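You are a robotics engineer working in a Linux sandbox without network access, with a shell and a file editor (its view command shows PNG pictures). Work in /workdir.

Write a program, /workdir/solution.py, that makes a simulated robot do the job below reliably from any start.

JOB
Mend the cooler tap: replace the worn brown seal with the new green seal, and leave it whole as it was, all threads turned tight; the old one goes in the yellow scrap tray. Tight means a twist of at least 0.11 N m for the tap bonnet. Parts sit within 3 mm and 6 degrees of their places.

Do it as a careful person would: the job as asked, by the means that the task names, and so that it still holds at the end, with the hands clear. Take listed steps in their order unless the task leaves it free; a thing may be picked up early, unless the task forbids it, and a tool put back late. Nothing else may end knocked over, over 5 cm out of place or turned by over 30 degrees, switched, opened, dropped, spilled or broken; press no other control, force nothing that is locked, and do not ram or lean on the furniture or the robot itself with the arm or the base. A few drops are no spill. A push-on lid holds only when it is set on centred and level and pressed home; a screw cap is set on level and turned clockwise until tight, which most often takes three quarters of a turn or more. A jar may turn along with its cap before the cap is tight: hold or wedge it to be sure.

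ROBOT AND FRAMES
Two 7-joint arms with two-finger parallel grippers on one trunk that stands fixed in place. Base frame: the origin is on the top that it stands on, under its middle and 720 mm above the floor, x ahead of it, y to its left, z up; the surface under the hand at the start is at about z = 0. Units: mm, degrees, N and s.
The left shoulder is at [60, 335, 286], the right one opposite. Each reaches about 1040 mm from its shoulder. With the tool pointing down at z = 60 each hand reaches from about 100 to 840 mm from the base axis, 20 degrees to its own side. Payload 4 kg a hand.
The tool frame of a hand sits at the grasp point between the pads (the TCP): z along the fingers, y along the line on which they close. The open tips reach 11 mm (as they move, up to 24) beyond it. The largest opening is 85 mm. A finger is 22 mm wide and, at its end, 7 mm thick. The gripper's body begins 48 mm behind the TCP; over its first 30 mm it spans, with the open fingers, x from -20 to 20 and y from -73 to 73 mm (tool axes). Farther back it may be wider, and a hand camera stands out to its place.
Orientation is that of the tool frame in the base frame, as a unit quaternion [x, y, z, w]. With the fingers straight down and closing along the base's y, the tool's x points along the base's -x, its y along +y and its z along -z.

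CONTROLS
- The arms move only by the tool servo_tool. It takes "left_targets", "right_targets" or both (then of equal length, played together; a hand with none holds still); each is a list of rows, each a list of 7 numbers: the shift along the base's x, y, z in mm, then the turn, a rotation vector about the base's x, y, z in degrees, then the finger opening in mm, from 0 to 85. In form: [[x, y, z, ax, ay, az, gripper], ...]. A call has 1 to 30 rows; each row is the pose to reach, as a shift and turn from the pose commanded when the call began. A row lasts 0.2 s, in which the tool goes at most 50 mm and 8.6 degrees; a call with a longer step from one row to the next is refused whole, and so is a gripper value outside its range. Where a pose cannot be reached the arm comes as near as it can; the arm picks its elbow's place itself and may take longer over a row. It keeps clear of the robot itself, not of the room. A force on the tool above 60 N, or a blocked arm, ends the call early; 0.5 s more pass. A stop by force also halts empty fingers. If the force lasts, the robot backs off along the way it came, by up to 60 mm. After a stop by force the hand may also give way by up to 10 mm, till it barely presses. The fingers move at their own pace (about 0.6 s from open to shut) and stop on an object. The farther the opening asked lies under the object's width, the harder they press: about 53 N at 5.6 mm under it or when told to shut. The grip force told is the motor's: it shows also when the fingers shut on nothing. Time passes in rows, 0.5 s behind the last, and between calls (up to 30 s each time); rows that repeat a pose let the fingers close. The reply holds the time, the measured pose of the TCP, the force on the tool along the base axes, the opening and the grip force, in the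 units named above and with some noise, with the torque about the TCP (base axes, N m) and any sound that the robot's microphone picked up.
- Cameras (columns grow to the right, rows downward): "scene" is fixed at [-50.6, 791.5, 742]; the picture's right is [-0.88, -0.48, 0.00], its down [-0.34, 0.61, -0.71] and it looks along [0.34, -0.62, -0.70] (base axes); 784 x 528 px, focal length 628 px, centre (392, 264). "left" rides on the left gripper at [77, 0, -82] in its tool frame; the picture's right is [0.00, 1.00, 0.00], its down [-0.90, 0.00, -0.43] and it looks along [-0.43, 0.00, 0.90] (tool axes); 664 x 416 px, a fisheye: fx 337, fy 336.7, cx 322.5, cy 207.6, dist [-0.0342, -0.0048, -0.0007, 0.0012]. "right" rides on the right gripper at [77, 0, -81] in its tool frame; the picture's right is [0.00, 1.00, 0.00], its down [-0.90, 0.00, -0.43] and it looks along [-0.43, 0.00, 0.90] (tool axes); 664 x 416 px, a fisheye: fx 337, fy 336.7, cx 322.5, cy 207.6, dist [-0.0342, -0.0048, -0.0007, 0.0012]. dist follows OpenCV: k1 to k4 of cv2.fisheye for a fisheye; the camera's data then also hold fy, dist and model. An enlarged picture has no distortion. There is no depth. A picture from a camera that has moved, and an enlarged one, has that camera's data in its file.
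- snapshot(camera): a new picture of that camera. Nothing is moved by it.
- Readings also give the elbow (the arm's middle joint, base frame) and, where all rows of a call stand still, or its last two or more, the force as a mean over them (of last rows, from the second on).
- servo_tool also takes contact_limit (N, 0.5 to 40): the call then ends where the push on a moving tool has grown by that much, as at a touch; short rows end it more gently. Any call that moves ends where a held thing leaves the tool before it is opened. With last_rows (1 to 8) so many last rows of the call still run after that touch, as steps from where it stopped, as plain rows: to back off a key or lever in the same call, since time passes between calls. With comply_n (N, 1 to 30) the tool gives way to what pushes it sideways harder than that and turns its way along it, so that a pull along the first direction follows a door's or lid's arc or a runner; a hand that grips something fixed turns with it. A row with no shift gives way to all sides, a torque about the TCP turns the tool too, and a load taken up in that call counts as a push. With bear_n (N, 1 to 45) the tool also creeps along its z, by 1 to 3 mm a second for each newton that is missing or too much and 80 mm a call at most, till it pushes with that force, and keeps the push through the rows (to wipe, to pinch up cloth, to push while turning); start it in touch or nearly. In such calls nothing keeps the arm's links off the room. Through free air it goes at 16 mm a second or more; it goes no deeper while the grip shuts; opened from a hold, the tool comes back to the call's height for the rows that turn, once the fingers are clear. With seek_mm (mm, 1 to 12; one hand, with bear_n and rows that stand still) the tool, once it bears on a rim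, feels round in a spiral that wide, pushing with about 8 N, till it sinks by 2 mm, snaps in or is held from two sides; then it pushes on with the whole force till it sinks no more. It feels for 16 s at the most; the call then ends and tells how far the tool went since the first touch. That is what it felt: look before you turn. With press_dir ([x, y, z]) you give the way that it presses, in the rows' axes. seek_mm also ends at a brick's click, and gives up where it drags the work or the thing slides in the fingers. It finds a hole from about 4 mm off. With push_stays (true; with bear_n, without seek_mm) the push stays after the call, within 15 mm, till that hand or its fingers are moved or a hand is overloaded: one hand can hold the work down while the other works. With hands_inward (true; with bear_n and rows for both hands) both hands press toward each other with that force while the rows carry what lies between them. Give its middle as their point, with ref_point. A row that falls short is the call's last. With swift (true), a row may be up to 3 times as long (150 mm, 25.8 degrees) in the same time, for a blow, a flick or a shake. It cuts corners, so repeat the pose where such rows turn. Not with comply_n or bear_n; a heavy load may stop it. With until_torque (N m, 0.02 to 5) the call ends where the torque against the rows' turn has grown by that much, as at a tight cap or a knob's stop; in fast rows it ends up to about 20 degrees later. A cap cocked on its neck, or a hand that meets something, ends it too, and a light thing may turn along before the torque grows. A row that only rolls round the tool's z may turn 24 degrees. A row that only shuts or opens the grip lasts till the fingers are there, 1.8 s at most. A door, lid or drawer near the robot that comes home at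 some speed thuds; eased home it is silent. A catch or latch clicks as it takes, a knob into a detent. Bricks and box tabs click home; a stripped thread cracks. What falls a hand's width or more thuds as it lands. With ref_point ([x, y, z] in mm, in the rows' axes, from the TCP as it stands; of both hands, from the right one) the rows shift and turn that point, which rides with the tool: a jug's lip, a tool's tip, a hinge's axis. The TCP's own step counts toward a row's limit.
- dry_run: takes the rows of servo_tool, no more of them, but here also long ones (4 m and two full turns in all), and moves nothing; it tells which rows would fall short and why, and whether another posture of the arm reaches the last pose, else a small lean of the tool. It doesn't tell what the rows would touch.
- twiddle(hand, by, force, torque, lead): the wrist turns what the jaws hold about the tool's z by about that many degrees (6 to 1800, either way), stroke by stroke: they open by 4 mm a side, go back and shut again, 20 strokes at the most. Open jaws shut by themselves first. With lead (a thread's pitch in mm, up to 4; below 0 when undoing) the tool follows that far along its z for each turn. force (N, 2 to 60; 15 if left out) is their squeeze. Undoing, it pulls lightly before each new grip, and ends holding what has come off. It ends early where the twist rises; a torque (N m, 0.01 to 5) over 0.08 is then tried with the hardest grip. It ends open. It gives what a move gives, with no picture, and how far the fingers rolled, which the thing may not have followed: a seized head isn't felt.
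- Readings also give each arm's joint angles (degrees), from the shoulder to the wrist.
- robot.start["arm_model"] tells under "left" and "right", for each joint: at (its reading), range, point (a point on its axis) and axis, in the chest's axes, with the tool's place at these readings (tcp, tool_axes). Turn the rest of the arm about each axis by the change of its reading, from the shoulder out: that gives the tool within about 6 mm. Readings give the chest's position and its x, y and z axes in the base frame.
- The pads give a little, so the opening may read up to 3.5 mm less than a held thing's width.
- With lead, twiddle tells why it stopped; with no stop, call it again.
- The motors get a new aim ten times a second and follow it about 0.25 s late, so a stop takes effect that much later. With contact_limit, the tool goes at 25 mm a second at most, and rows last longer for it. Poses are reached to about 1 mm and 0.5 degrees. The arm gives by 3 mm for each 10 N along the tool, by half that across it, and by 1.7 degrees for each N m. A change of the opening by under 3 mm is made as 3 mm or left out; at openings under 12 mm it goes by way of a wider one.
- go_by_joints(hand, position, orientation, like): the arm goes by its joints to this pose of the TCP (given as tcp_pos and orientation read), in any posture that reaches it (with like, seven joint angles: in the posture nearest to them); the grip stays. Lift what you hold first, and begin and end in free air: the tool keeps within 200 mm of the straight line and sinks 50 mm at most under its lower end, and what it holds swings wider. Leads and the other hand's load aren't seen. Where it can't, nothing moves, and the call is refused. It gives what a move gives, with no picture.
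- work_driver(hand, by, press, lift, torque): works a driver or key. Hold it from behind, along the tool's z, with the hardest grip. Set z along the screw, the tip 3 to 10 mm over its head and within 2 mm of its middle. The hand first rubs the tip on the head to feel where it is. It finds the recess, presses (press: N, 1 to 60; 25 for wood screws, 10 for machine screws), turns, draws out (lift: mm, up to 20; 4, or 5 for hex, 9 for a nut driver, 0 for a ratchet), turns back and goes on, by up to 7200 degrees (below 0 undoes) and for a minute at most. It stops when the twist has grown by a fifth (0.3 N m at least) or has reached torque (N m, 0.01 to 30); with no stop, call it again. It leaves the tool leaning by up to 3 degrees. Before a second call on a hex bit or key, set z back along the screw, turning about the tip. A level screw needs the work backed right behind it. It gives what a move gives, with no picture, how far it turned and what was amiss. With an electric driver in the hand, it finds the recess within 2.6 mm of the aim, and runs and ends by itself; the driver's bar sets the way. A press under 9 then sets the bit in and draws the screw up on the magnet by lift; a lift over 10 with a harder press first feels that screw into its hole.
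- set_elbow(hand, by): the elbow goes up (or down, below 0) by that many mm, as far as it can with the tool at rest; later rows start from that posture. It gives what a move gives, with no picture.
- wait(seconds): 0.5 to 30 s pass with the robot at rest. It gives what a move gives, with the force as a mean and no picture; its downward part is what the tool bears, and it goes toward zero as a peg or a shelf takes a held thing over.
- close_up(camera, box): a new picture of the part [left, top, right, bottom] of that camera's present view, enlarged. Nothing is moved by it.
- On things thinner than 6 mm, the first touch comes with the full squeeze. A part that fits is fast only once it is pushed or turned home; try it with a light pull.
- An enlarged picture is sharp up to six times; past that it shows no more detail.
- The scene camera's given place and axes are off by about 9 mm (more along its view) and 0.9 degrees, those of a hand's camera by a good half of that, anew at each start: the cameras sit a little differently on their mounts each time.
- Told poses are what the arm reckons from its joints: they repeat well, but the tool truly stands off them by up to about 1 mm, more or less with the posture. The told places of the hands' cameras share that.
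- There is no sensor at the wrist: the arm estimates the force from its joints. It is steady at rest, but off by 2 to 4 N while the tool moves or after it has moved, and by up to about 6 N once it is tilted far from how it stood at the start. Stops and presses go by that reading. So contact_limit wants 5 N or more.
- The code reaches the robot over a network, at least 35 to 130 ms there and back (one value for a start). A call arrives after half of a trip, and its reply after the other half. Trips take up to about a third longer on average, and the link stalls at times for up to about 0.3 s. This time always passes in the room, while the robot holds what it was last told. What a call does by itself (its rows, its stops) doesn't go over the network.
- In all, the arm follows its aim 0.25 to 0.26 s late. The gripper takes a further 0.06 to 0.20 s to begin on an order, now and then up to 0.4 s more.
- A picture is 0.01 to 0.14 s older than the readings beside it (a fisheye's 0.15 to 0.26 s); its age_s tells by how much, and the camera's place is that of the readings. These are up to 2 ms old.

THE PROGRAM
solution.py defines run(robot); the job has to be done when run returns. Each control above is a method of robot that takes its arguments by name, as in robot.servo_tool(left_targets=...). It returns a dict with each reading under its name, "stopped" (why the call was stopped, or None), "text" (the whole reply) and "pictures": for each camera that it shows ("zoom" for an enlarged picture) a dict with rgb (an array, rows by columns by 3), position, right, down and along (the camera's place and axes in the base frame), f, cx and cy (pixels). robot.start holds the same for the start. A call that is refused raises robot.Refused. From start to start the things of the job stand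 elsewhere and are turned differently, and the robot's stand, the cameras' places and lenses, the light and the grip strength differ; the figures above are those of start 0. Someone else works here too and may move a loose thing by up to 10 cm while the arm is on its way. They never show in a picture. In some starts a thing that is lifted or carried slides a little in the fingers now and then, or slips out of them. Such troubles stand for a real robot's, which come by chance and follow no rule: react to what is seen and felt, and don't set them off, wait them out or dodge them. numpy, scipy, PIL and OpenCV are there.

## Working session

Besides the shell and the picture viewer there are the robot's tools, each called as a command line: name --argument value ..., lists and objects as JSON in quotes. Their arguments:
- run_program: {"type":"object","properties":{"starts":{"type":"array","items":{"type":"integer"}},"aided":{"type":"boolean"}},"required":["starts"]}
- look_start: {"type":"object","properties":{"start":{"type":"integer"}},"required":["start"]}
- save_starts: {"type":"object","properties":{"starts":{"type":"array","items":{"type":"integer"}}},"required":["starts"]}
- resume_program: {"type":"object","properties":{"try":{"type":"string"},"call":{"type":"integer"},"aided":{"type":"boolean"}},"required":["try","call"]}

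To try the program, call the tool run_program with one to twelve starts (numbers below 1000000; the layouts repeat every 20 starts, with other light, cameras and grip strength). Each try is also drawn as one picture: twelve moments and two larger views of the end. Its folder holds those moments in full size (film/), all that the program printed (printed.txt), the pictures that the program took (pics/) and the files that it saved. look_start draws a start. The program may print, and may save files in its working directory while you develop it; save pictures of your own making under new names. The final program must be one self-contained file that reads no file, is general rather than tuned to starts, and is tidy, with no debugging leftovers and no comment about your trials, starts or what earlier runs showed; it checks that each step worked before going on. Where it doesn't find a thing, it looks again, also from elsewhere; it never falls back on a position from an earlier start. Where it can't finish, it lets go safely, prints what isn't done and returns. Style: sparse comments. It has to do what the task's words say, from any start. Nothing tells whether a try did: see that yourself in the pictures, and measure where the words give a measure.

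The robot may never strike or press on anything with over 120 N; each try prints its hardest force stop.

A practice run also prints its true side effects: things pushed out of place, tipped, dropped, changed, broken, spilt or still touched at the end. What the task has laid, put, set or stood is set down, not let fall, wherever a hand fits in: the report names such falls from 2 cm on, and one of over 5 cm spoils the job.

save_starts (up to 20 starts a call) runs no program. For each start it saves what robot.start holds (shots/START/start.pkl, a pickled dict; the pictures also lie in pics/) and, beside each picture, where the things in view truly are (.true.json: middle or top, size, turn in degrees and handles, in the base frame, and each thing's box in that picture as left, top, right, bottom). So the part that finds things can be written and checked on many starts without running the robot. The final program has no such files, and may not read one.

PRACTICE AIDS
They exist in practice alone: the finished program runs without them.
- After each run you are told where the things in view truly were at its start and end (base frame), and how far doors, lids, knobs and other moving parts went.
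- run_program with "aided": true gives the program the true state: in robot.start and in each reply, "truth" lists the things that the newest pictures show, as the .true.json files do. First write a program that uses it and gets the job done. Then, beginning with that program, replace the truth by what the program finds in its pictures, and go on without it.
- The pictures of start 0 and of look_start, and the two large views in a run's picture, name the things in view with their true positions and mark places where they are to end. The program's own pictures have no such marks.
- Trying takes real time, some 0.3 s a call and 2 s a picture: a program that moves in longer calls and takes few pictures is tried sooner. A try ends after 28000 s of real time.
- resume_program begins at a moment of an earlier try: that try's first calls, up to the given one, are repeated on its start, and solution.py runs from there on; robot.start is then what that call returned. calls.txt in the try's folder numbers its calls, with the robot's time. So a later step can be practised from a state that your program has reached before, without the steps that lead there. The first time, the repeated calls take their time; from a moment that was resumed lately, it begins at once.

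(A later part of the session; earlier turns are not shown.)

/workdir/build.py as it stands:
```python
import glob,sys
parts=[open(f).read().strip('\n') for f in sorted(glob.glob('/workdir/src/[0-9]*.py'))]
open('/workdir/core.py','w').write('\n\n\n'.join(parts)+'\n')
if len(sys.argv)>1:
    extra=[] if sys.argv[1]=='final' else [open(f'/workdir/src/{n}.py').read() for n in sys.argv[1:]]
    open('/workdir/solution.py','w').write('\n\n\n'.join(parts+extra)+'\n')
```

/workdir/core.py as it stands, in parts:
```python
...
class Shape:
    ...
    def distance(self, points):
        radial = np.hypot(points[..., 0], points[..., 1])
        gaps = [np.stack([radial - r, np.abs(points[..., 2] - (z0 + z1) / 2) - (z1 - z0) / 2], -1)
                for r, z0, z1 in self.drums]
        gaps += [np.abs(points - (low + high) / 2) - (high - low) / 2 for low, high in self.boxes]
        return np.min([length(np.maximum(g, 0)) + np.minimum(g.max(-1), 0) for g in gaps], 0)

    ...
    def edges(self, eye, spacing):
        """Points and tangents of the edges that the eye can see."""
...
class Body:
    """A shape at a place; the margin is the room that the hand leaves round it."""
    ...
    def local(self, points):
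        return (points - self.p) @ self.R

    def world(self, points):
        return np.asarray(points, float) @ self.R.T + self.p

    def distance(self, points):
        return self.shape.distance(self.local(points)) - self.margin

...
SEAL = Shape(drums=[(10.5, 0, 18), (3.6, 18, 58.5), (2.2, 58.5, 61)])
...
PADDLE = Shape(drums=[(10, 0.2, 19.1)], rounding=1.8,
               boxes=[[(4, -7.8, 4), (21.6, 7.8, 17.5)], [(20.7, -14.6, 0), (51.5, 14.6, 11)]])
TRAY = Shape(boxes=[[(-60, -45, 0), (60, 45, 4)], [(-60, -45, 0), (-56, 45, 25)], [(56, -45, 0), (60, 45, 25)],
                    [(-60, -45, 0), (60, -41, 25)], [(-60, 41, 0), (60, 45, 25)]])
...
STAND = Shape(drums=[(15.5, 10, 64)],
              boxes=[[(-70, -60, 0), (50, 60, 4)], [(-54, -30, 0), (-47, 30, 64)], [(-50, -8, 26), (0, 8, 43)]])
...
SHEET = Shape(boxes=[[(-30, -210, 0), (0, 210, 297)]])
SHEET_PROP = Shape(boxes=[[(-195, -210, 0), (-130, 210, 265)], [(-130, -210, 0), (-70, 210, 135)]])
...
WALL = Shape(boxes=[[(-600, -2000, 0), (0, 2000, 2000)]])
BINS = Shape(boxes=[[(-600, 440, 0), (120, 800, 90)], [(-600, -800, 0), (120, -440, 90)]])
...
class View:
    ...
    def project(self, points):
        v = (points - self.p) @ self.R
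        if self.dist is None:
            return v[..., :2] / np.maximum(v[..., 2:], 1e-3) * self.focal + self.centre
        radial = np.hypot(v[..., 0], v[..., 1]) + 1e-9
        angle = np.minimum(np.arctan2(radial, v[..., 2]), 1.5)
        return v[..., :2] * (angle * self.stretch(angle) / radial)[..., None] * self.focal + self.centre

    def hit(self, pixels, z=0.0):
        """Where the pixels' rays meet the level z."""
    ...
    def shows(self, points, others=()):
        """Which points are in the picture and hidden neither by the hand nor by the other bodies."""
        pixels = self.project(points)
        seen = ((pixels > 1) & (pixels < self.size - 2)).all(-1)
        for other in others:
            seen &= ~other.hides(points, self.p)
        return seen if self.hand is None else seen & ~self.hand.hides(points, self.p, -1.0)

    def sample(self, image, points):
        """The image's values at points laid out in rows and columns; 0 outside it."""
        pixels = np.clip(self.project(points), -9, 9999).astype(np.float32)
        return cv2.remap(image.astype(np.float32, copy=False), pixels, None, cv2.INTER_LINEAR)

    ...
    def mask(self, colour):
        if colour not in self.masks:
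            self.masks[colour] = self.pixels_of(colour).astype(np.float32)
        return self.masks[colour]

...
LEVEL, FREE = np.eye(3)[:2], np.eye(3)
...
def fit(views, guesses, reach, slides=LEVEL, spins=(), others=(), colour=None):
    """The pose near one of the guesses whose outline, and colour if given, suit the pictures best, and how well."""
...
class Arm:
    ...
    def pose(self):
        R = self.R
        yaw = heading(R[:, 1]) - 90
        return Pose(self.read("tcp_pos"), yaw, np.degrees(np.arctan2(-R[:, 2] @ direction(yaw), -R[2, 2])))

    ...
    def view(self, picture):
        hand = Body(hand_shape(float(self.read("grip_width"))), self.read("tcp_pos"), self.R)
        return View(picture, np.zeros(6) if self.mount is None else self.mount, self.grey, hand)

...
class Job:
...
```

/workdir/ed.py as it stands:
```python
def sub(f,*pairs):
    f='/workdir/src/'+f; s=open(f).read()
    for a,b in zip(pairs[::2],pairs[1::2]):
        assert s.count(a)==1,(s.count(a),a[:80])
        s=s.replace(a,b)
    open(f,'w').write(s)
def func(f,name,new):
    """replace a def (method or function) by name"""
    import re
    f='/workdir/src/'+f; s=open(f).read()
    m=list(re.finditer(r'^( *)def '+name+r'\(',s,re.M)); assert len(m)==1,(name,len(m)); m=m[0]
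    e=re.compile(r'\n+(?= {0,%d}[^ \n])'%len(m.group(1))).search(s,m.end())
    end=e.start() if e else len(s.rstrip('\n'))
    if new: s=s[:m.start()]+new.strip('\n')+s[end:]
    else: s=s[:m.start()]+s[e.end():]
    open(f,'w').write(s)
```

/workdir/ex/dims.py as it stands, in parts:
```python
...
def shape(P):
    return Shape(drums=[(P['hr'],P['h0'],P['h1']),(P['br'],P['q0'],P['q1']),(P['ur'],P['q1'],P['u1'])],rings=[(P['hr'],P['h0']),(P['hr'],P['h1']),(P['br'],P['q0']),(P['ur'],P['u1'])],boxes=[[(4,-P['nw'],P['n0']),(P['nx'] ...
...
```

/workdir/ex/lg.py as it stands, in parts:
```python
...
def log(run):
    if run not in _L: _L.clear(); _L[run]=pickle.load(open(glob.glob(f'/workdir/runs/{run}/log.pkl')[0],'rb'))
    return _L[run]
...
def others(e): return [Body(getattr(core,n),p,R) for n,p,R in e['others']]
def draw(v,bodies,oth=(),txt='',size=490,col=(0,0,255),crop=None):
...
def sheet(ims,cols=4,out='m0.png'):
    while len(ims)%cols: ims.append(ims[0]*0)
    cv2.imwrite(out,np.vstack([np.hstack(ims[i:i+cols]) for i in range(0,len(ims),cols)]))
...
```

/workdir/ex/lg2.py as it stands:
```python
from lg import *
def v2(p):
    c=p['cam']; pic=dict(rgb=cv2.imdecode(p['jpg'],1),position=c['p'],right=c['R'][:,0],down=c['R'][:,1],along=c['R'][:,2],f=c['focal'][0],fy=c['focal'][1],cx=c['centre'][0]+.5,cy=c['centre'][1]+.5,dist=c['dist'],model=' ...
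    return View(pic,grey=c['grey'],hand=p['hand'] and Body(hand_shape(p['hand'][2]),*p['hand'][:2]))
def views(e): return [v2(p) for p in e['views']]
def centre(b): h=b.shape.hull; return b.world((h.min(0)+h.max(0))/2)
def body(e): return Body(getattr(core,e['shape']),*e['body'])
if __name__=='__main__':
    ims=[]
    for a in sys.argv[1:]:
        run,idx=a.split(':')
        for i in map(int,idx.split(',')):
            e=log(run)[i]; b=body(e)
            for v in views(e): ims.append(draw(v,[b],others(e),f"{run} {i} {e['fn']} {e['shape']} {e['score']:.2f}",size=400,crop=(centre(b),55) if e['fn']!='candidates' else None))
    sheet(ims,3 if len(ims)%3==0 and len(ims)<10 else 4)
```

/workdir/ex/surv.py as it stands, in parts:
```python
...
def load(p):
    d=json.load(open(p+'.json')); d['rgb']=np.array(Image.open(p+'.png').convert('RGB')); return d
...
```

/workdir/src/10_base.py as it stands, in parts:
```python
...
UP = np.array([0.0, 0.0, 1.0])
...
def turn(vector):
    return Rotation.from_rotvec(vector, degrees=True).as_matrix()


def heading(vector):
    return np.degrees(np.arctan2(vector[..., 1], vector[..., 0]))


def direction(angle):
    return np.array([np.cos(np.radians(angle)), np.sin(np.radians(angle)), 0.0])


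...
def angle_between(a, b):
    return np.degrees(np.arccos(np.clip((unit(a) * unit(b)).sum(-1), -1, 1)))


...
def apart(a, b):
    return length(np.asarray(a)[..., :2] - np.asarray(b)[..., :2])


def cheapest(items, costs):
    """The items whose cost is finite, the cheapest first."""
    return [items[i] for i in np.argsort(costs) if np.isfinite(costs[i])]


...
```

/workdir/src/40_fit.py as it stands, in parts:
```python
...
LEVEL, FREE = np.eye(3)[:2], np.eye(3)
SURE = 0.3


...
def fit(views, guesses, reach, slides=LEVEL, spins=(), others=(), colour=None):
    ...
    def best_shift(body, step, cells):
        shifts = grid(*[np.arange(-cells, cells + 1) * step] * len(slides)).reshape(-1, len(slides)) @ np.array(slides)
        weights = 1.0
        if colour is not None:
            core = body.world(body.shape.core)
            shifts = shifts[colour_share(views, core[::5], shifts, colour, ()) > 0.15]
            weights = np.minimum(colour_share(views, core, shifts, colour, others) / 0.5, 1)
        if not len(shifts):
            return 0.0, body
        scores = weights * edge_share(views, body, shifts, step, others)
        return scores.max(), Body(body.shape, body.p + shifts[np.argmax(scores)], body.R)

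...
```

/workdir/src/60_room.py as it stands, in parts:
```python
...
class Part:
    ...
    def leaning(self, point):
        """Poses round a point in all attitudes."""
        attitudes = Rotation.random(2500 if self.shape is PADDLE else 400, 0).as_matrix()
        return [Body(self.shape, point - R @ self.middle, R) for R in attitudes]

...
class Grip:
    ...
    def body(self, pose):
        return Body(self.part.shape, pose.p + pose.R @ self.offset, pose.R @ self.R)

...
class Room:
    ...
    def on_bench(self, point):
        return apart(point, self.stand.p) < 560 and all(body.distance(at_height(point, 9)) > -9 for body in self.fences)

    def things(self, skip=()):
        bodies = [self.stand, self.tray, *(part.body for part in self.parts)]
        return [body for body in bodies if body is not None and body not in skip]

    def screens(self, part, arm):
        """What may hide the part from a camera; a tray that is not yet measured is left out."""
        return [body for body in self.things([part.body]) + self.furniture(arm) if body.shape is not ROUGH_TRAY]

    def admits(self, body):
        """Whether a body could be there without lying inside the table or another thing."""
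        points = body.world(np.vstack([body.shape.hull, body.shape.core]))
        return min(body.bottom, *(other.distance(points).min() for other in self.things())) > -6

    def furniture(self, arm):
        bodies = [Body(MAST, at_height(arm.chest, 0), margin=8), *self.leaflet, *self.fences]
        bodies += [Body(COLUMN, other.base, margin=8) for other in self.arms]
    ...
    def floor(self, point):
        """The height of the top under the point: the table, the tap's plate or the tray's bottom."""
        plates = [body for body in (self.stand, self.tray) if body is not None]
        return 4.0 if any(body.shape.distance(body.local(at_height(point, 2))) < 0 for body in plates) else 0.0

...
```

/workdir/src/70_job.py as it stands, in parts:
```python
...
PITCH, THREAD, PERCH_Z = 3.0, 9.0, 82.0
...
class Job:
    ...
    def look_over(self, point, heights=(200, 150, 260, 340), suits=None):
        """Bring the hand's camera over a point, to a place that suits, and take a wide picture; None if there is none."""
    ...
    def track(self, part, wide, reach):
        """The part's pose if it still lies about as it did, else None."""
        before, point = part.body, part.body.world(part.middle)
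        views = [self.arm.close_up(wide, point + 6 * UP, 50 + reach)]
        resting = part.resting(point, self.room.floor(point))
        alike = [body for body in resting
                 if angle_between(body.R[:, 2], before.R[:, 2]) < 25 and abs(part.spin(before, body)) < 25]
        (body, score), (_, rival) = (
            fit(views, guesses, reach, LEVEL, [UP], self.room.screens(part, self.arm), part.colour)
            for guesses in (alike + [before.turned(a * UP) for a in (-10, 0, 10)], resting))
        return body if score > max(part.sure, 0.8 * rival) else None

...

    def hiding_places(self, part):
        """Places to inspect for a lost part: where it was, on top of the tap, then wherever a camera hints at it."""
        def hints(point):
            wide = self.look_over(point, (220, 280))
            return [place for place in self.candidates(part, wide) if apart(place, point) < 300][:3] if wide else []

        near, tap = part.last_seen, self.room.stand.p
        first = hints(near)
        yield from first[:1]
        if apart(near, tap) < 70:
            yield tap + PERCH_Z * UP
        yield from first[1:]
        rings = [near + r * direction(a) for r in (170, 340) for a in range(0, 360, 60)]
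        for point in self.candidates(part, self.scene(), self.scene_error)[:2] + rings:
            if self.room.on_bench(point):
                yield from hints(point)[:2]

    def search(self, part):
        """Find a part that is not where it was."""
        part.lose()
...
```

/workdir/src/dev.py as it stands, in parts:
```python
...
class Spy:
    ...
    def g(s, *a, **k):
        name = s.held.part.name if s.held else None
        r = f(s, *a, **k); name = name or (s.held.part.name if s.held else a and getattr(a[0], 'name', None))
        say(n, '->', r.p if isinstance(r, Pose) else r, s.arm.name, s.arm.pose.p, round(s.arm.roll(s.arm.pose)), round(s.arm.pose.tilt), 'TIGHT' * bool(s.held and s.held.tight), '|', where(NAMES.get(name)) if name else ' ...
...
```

View /workdir/m0.png

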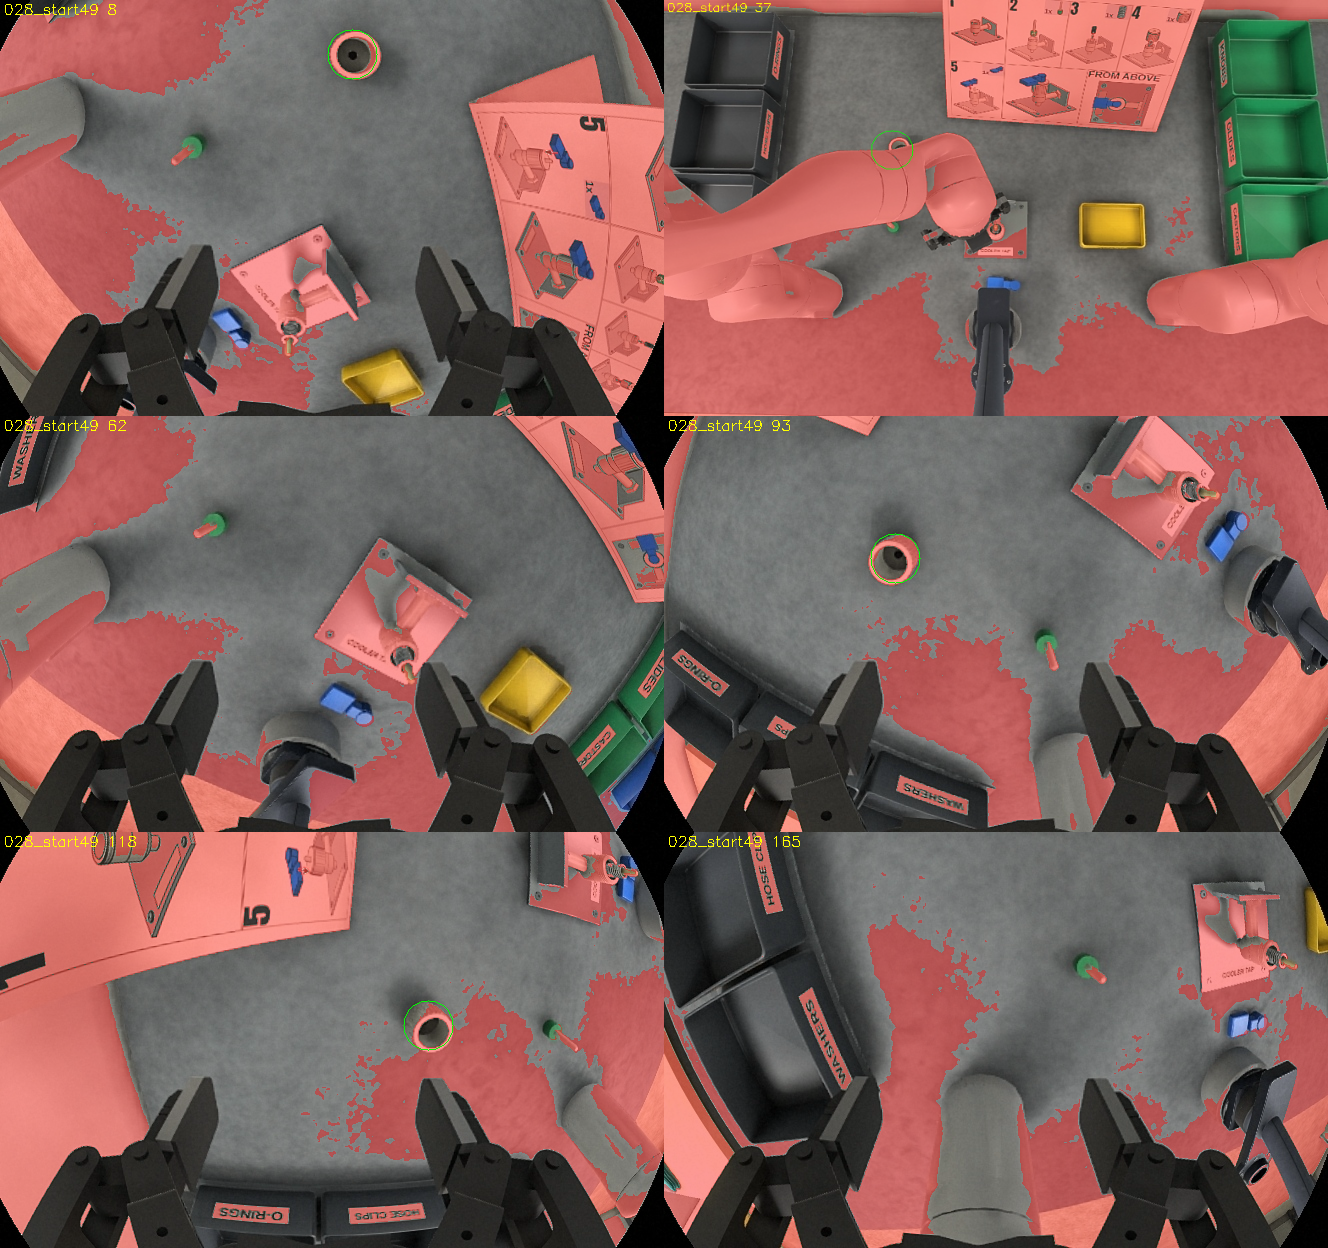

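```bash
cd /workdir && python3 ex/lg2.py 028_start40:8 && cat > ex/f1.py <<'E'
from lg2 import *
e=log('028_start40')[8]; V=views(e); O=others(e); print(e['truth'], e['place'])
class R: start=pickle.load(open('/workdir/shots/0/start.pkl','rb'))
j=Job(R); part=j.old_seal
for n in (400,1200):
    G=[Body(SEAL,e['place']+8*UP-R@part.middle,R) for R in Rotation.random(n,0).as_matrix()]
    G=[g for g in G if g.bottom>-26]
    t=time.time(); b,s=fit(V,G,26,FREE,FREE,O,'brown'); print(len(G),s,centre(b),angle_between(b.R[:,2],UP),heading(b.R[:,2]),b.bottom,time.time()-t)
sheet([draw(v,[b],O,'',400,crop=(centre(b),55)) for v in V],3,'m1.png')
E
python3 ex/f1.py
```

```text
{'name': 'worn brown seal', 'centre': [257.0, 31.0, 25.0], 'size': [21.0, 21.0, 61.0], 'yaw': -123.0, 'tilt': 64, 'foot_top_z': [1.0, 49.0]} [258.5  49.4  14.5]
387 0.3008033071878184 [248.4  42.4  -6.5] 150.9056013450414 -142.80506384082094 -34.24994607633861 29.219331979751587
1159 0.2869971377206883 [265.2  36.8  -6.4] 146.20712756589037 -64.56988136448628 -32.97531190622776 77.13984751701355
```

View /workdir/m1.png

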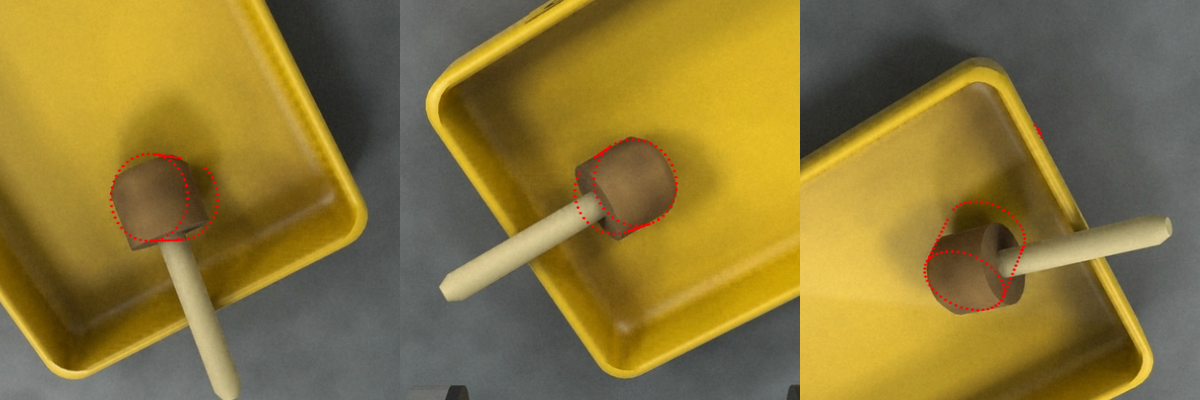

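```bash
cd /workdir && cat > /tmp/e1.py <<'E'
from ed import *
sub('40_fit.py','SURE = 0.3\n','SURE, OVERLAP = 0.3, 5.0\n',
'''        weights = 1.0
''','''        shifts, weights = shifts[body.bottom + shifts[:, 2] > -OVERLAP], 1.0
''')
sub('60_room.py','''        attitudes = Rotation.random(2500 if self.shape is PADDLE else 400, 0).as_matrix()
''','''        attitudes = [turn(137.5 * k * UP) @ turn([0, np.degrees(np.arccos(z)), 0]) @ turn(spin * UP)
                     for k, z in enumerate(np.linspace(1, -1, 130 if self.shape is PADDLE else 240))
                     for spin in (range(0, 360, 18) if self.shape is PADDLE else [0])]
''')
func('60_room.py','admits','''
    def admits(self, body):
        """Whether a body could rest there: in touch with the table or another thing, and not inside it."""
        points = body.world(np.vstack([body.shape.hull, body.shape.core]))
        gap = min(body.bottom, *(other.distance(points).min() for other in self.things()))
        return -OVERLAP - 1 < gap < 2 * OVERLAP
''')
sub('70_job.py','''            fit(views, guesses, reach, LEVEL, [UP], self.room.screens(part, self.arm), part.colour)
''','''            fit(views, guesses, reach, LEVEL, [UP], self.room.screens(part, self.arm), colour)
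''','''        resting = part.resting(point, self.room.floor(point))
        alike''','''        # In shadow, the bonnet's side is as dark as the table.
        colour = None if part is self.bonnet else part.colour
        resting = part.resting(point, self.room.floor(point))
        alike''')
func('70_job.py','candidates','''
    def candidates(self, part, view, middle):
        """Scores and places for the part round the middle of a wide picture."""
        cells, others = self.room.cells + 12 * UP, self.room.screens(part, self.arm)
        coloured = view.sample(view.mask(part.colour) * (1 - view.mask("table")), cells) * (apart(cells, middle) < 330)
        coloured[coloured > 0] *= view.shows(cells[coloured > 0], others)
        heat = cv2.GaussianBlur(coloured, (0, 0), 2) - cv2.GaussianBlur(coloured, (0, 0), 7)
        places = []
        for point in cheapest(cells[heat > 0.06], -heat[heat > 0.06]):
            if len(places) < 24 and (not places or apart(places, point).min() > 30) and self.room.on_bench(point):
                places.append(point)
        fits = [fit([view], part.resting(point, self.room.floor(point)), 20, others=others, colour=part.colour)
                for point in places]
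        return [(score, body.world(part.middle)) for body, score in fits if score > 0.06]
''')
func('70_job.py','hiding_places','''
    def hiding_places(self, part):
        """Places to inspect for a lost part: after each look round, the likeliest that is left."""
        def promise(hint):
            score, place = hint
            return score * 0.7 ** sum(apart(place, pose.p) < 40 for pose in part.failed) - apart(place, near) / 3000

        near, tap, hints = part.last_seen, self.room.stand.p, []
        rings = [near + r * direction(a) for r in (150, 320) for a in (0, 180, 60, 240, 120, 300)]
        for point in [near] + list(filter(self.room.on_bench, rings)):
            wide = self.look_over(point, (220, 280))
            hints += self.candidates(part, wide, point) if wide else []
            if hints:
                _, best = max(hints, key=promise)
                hints = [(score if apart(place, best) > 25 else 0, place) for score, place in hints]
                yield best
            if point is near and apart(near, tap) < 70:
                yield tap + PERCH_Z * UP
''')
E
PYTHONPATH=. python3 /tmp/e1.py && python3 build.py && cat > ex/f1.py <<'E'
from lg2 import *
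e=log('028_start40')[8]; V=views(e); O=others(e); print(e['truth'], e['place'])
class R: start=pickle.load(open('/workdir/shots/0/start.pkl','rb'))
j=Job(R); part=j.old_seal
G=part.leaning(e['place']+8*UP)
t=time.time(); b,s=fit(V,G,26,FREE,FREE,O,'brown'); print(len(G),s,centre(b),angle_between(b.R[:,2],UP),heading(b.R[:,2]),b.bottom,time.time()-t)
sheet([draw(v,[b],O,'',400,crop=(centre(b),55)) for v in V],3,'m1.png')
E
python3 ex/f1.py
```

```text
{'name': 'worn brown seal', 'centre': [257.0, 31.0, 25.0], 'size': [21.0, 21.0, 61.0], 'yaw': -123.0, 'tilt': 64, 'foot_top_z': [1.0, 49.0]} [258.5  49.4  14.5]
240 0.4061246429652207 [256.2  29.9  25.3] 63.957285015913826 -97.03033906086871 2.53536999434475 14.927019596099854
```

View /workdir/m1.png

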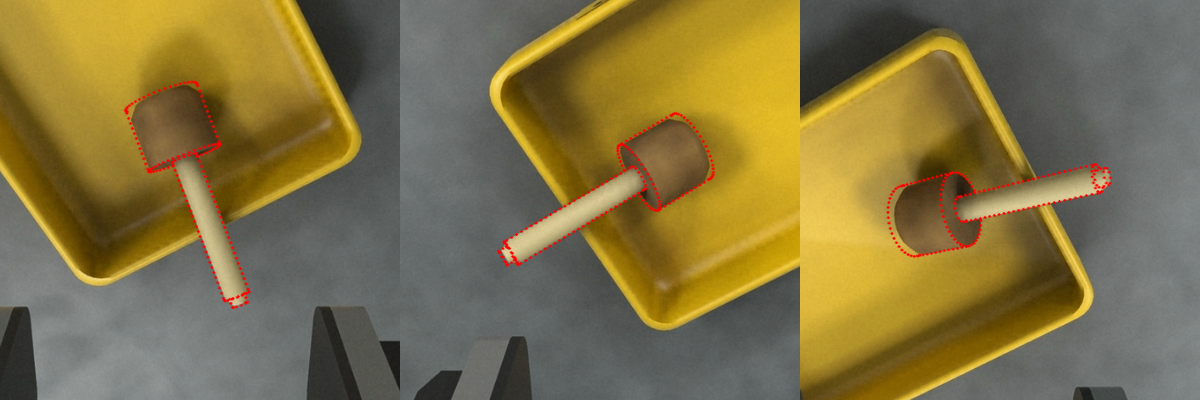

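```bash
cd /workdir && cat > ex/c1.py <<'E'
from lg2 import *
class R: start=pickle.load(open('/workdir/shots/0/start.pkl','rb'))
N={'blue tap paddle':0,'tap bonnet':1,'tap spring':2,'worn brown seal':3,'new green seal':4}
def one(run):
    out=[]; last=None; n=0
    for i,e in enumerate(log(run)):
        if e['fn']!='candidates' or e['views'][0] is last or e['hand'] is None: continue
        last=e['views'][0]; v=views(e)[0]; O=others(e); j=Job(R); part=j.parts[N[e['name']]]
        t=np.array(e['truth']['centre'],float)
        if not v.shows(t[None],O)[0]: continue
        n+=1
        if n>9: break
        j.room.stand=[o for o in O if o.shape is STAND][0]; j.room.tray=([o for o in O if o.shape is TRAY]+[None])[0]
        j.room.fences=[o for o in O if o.shape in(BINS,WALL)]; j.room.screens=lambda *a:O
        mid=v.hit(np.array([330.,230.])); t0=time.time()
        C=sorted(j.candidates(part,v,mid),key=lambda c:-c[0])
        good=[k for k,c in enumerate(C) if apart(c[1],t)<32]
        out.append(f"{run} {i} {part.name} tilt {e['truth']['tilt']} z {t[2]} off {apart(mid,t):.0f} rank {good[:1]} true {[round(C[k][0],2) for k in good[:1]]} false {[round(c[0],2) for k,c in enumerate(C) if k not in good][:3]} {time.time()-t0:.0f}s")
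    return out
if __name__=='__main__':
    from multiprocessing import Pool
    for o in Pool(2).imap(one,[d.split('/')[-1] for p in sys.argv[1:] for d in sorted(glob.glob(f'/workdir/runs/{p}*'))]): print('\n'.join(o),flush=True)
E
timeout 570 python3 ex/c1.py 028
```

```text
028_start34 3 paddle tilt 0 z 10.0 off 63 rank [0] true [np.float64(0.55)] false [] 3s
028_start34 10 worn seal tilt 0 z 35.0 off 86 rank [0] true [np.float64(0.51)] false [] 0s
028_start34 26 new seal tilt 0 z 31.0 off 86 rank [0] true [np.float64(0.53)] false [np.float64(0.16)] 2s
028_start34 63 paddle tilt 0 z 10.0 off 87 rank [0] true [np.float64(0.61)] false [] 2s
028_start40 5 worn seal tilt 64 z 25.0 off 55 rank [0] true [np.float64(0.33)] false [] 0s
028_start40 10 worn seal tilt 64 z 25.0 off 101 rank [0] true [np.float64(0.31)] false [] 0s
028_start40 11 worn seal tilt 64 z 25.0 off 148 rank [0] true [np.float64(0.29)] false [] 0s
028_start40 12 worn seal tilt 64 z 25.0 off 235 rank [2] true [np.float64(0.22)] false [np.float64(0.25), np.float64(0.25)] 1s
028_start40 17 worn seal tilt 64 z 25.0 off 278 rank [0] true [np.float64(0.28)] false [] 0s
028_start40 18 worn seal tilt 64 z 25.0 off 180 rank [0] true [np.float64(0.37)] false [] 0s
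028_start40 19 worn seal tilt 64 z 25.0 off 216 rank [0] true [np.float64(0.32)] false [] 0s
028_start41 3 bonnet tilt 0 z 17.0 off 78 rank [0] true [np.float64(0.66)] false [np.float64(0.55), np.float64(0.54), np.float64(0.53)] 8s
028_start41 38 new seal tilt 90 z 10.0 off 124 rank [0] true [np.float64(0.38)] false [] 1s
028_start41 45 new seal tilt 90 z 10.0 off 114 rank [0] true [np.float64(0.37)] false [] 1s
028_start41 61 new seal tilt 0 z 31.0 off 97 rank [0] true [np.float64(0.55)] false [] 1s
028_start42 3 bonnet tilt 90 z 20.0 off 117 rank [0] true [np.float64(0.45)] false [np.float64(0.32), np.float64(0.29), np.float64(0.23)] 9s
028_start42 29 spring tilt 180 z 12.0 off 230 rank [7] true [np.float64(0.23)] false [np.float64(0.32), np.float64(0.3), np.float64(0.25)] 2s
028_start42 83 spring tilt 180 z 12.0 off 82 rank [0] true [np.float64(0.41)] false [np.float64(0.15)] 0s
028_start42 110 bonnet tilt 90 z 20.0 off 88 rank [0] true [np.float64(0.44)] false [np.float64(0.21), np.float64(0.19), np.float64(0.19)] 10s
028_start42 139 bonnet tilt 0 z 17.0 off 90 rank [0] true [np.float64(0.66)] false [np.float64(0.22), np.float64(0.22), np.float64(0.21)] 10s
028_start43 2 paddle tilt 0 z 10.0 off 77 rank [0] true [np.float64(0.58)] false [] 2s
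028_start43 17 new seal tilt 90 z 10.0 off 131 rank [0] true [np.float64(0.39)] false [] 1s
028_start43 23 new seal tilt 90 z 10.0 off 81 rank [0] true [np.float64(0.43)] false [] 1s
028_start43 29 new seal tilt 0 z 31.0 off 90 rank [0] true [np.float64(0.58)] false [] 0s
028_start44 3 bonnet tilt 0 z 17.0 off 70 rank [0] true [np.float64(0.63)] false [np.float64(0.25), np.float64(0.22), np.float64(0.22)] 7s
028_start44 29 spring tilt 0 z 12.0 off 79 rank [0] true [np.float64(0.41)] false [np.float64(0.32), np.float64(0.3), np.float64(0.26)] 1s
028_start44 39 worn seal tilt 0 z 35.0 off 97 rank [0] true [np.float64(0.46)] false [np.float64(0.16), np.float64(0.11)] 1s
028_start44 56 new seal tilt 0 z 31.0 off 95 rank [0] true [np.float64(0.54)] false [] 2s
028_start45 4 spring tilt 0 z 12.0 off 154 rank [0] true [np.float64(0.64)] false [np.float64(0.17)] 0s
028_start45 21 new seal tilt 0 z 31.0 off 93 rank [0] true [np.float64(0.59)] false [] 1s
028_start45 40 bonnet tilt 0 z 17.0 off 92 rank [0] true [np.float64(0.67)] false [np.float64(0.33), np.float64(0.31), np.float64(0.29)] 3s
028_start46 13 new seal tilt 0 z 31.0 off 90 rank [0] true [np.float64(0.54)] false [] 1s
028_start46 19 new seal tilt 0 z 31.0 off 143 rank [0] true [np.float64(0.6)] false [] 2s
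028_start46 26 new seal tilt 90 z 10.0 off 104 rank [0] true [np.float64(0.45)] false [] 2s
028_start46 37 new seal tilt 90 z 10.0 off 201 rank [0] true [np.float64(0.47)] false [np.float64(0.1)] 3s
028_start46 51 new seal tilt 90 z 10.0 off 127 rank [0] true [np.float64(0.37)] false [] 2s
028_start46 61 new seal tilt 0 z 31.0 off 92 rank [0] true [np.float64(0.56)] false [] 1s
028_start46 67 new seal tilt 90 z 10.0 off 115 rank [0] true [np.float64(0.41)] false [] 3s
028_start46 81 new seal tilt 90 z 10.0 off 75 rank [0] true [np.float64(0.51)] false [] 1s
028_start46 87 new seal tilt 0 z 31.0 off 93 rank [0] true [np.float64(0.55)] false [] 1s
028_start47 20 new seal tilt 90 z 10.0 off 222 rank [0] true [np.float64(0.48)] false [] 1s
028_start47 26 new seal tilt 90 z 10.0 off 120 rank [0] true [np.float64(0.45)] false [] 1s
028_start47 32 new seal tilt 90 z 10.0 off 156 rank [0] true [np.float64(0.43)] false [] 1s
028_start47 33 new seal tilt 90 z 10.0 off 134 rank [0] true [np.float64(0.45)] false [] 1s
028_start47 39 new seal tilt 90 z 10.0 off 120 rank [0] true [np.float64(0.35)] false [] 1s
028_start47 45 new seal tilt 90 z 10.0 off 221 rank [0] true [np.float64(0.46)] false [] 1s
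028_start47 52 new seal tilt 90 z 10.0 off 128 rank [0] true [np.float64(0.38)] false [] 1s
028_start47 58 new seal tilt 0 z 31.0 off 99 rank [0] true [np.float64(0.54)] false [] 1s
028_start48 3 bonnet tilt 90 z 20.0 off 62 rank [0] true [np.float64(0.5)] false [np.float64(0.06)] 1s
028_start48 37 new seal tilt 0 z 31.0 off 93 rank [0] true [np.float64(0.56)] false [] 2s
028_start48 54 bonnet tilt 0 z 17.0 off 93 rank [0] true [np.float64(0.68)] false [np.float64(0.29), np.float64(0.26), np.float64(0.25)] 3s
028_start49 3 paddle tilt 0 z 10.0 off 6 rank [0] true [np.float64(0.56)] false [] 3s
028_start49 7 bonnet tilt 180 z 17.0 off 176 rank [0] true [np.float64(0.77)] false [np.float64(0.3), np.float64(0.26), np.float64(0.25)] 9s
028_start49 89 bonnet tilt 180 z 17.0 off 134 rank [0] true [np.float64(0.74)] false [np.float64(0.44), np.float64(0.25), np.float64(0.22)] 7s
028_start49 115 bonnet tilt 180 z 17.0 off 106 rank [0] true [np.float64(0.62)] false [np.float64(0.4), np.float64(0.38), np.float64(0.25)] 5s
028_start49 139 bonnet tilt 180 z 17.0 off 191 rank [0] true [np.float64(0.77)] false [np.float64(0.18), np.float64(0.1), np.float64(0.1)] 4s
028_start49 243 bonnet tilt 180 z 17.0 off 280 rank [0] true [np.float64(0.71)] false [np.float64(0.5), np.float64(0.47), np.float64(0.47)] 4s
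028_start49 278 new seal tilt 0 z 31.0 off 96 rank [0] true [np.float64(0.57)] false [] 1s
028_start49 294 bonnet tilt 180 z 17.0 off 101 rank [0] true [np.float64(0.74)] false [np.float64(0.51), np.float64(0.48), np.float64(0.48)] 5s
028_start49 323 bonnet tilt 180 z 17.0 off 102 rank [0] true [np.float64(0.73)] false [np.float64(0.36), np.float64(0.29), np.float64(0.29)] 9s
028_start50 2 paddle tilt 90 z 36.0 off 184 rank [1] true [np.float64(0.3)] false [np.float64(0.41)] 3s
028_start50 14 paddle tilt 169 z 8.0 off 127 rank [0] true [np.float64(0.55)] false [] 2s
028_start50 19 spring tilt 0 z 12.0 off 93 rank [0] true [np.float64(0.49)] false [np.float64(0.31), np.float64(0.3), np.float64(0.23)] 3s
```

```bash
cd /workdir && cat > ex/c2.py <<'E'
from c1 import *
ims=[]
for a in sys.argv[1:]:
    run,idx=a.split(':')
    for i in map(int,idx.split(',')):
        e=log(run)[i]; v=views(e)[0]; O=others(e); j=Job(R); part=j.parts[N[e['name']]]
        j.room.stand=[o for o in O if o.shape is STAND][0]; j.room.tray=([o for o in O if o.shape is TRAY]+[None])[0]
        j.room.fences=[o for o in O if o.shape in(BINS,WALL)]; j.room.screens=lambda *a:O
        C=sorted(j.candidates(part,v,v.hit(np.array([330.,230.]))),key=lambda c:-c[0])
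        im=(v.rgb-3).astype(np.uint8)[...,::-1].copy()
        for s,p in C[:5]:
            u=tuple(v.project(p).astype(int)); cv2.circle(im,u,20,(0,0,255),1); cv2.putText(im,f'{s:.2f}',u,0,.4,(0,255,255),1)
        ims.append(im)
sheet(ims,2)
E
python3 ex/c2.py 028_start41:3 028_start49:243,294 028_start50:2; python3 build.py dev drop
```

```text
(no output)
```

View /workdir/m0.png

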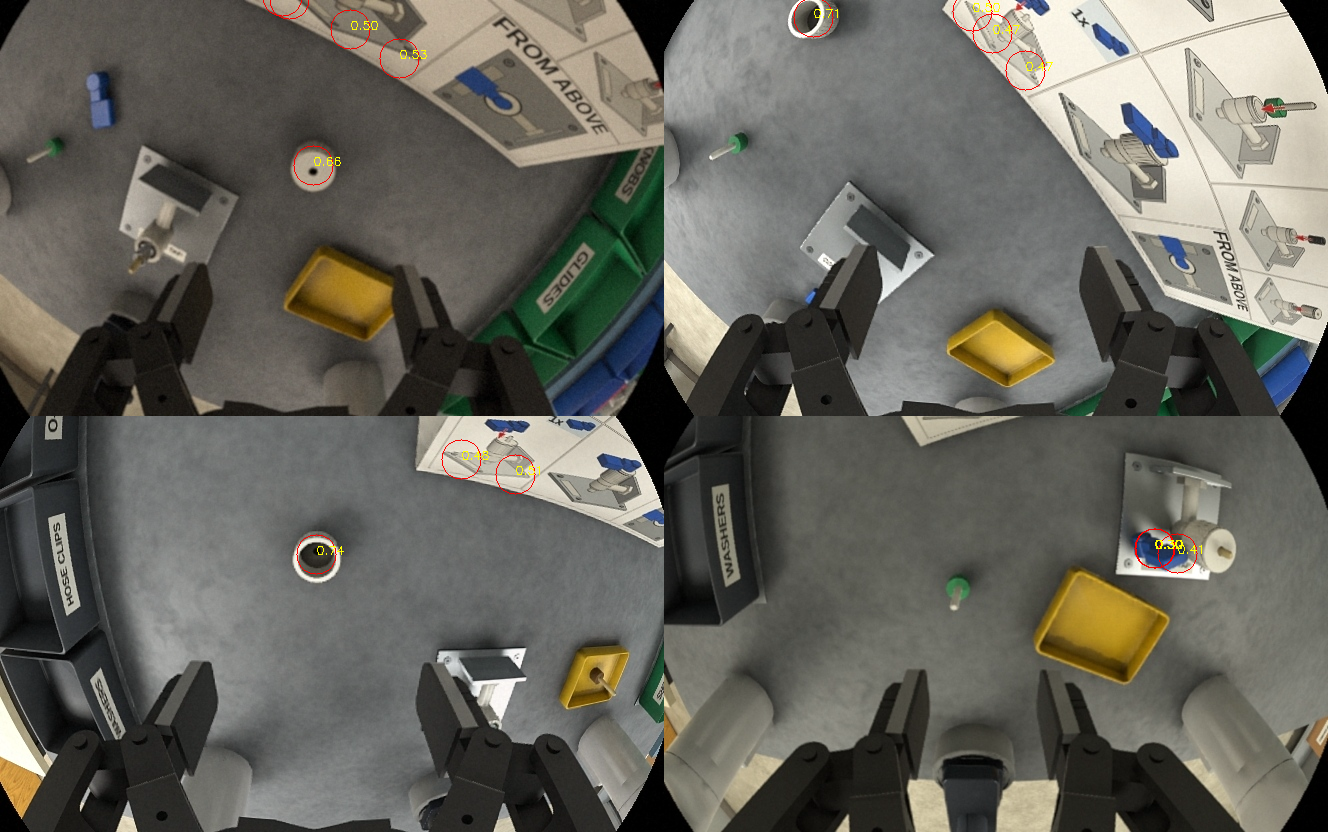

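```bash
cd /workdir && cat > ex/c3.py <<'E'
from c1 import *
ims=[]
for a in sys.argv[1:]:
    run,idx=a.split(':')
    for i in map(int,idx.split(',')):
        e=log(run)[i]; v=views(e)[0]; O=others(e); print([o[0] for o in e['others']])
        im=(v.rgb-3).astype(np.uint8)[...,::-1].copy()
        for b in O:
            if b.shape in (SHEET,SHEET_PROP,STAND,TRAY):
                P=b.world(b.shape.edges(b.local(v.p),4)[0])
                for u in v.project(P): cv2.circle(im,tuple(np.round(u).astype(int)),1,(0,0,255),-1)
        ims.append(im)
sheet(ims,2)
E
python3 ex/c3.py 028_start41:3 028_start49:243,294 028_start42:3
```

```text
['STAND', 'PADDLE', 'SPRING', 'SEAL', 'SEAL', 'MAST', 'SHEET', 'SHEET_PROP', 'BINS', 'WALL', 'COLUMN', 'COLUMN', 'UPRIGHT_ARM']
['STAND', 'PADDLE', 'SPRING', 'SEAL', 'SEAL', 'MAST', 'SHEET', 'SHEET_PROP', 'BINS', 'WALL', 'COLUMN', 'COLUMN', 'UPRIGHT_ARM']
['STAND', 'TRAY', 'PADDLE', 'SPRING', 'SEAL', 'SEAL', 'MAST', 'SHEET', 'SHEET_PROP', 'BINS', 'WALL', 'COLUMN', 'COLUMN', 'UPRIGHT_ARM']
['STAND', 'PADDLE', 'SPRING', 'SEAL', 'SEAL', 'MAST', 'SHEET', 'SHEET_PROP', 'BINS', 'WALL', 'COLUMN', 'COLUMN', 'UPRIGHT_ARM']
```

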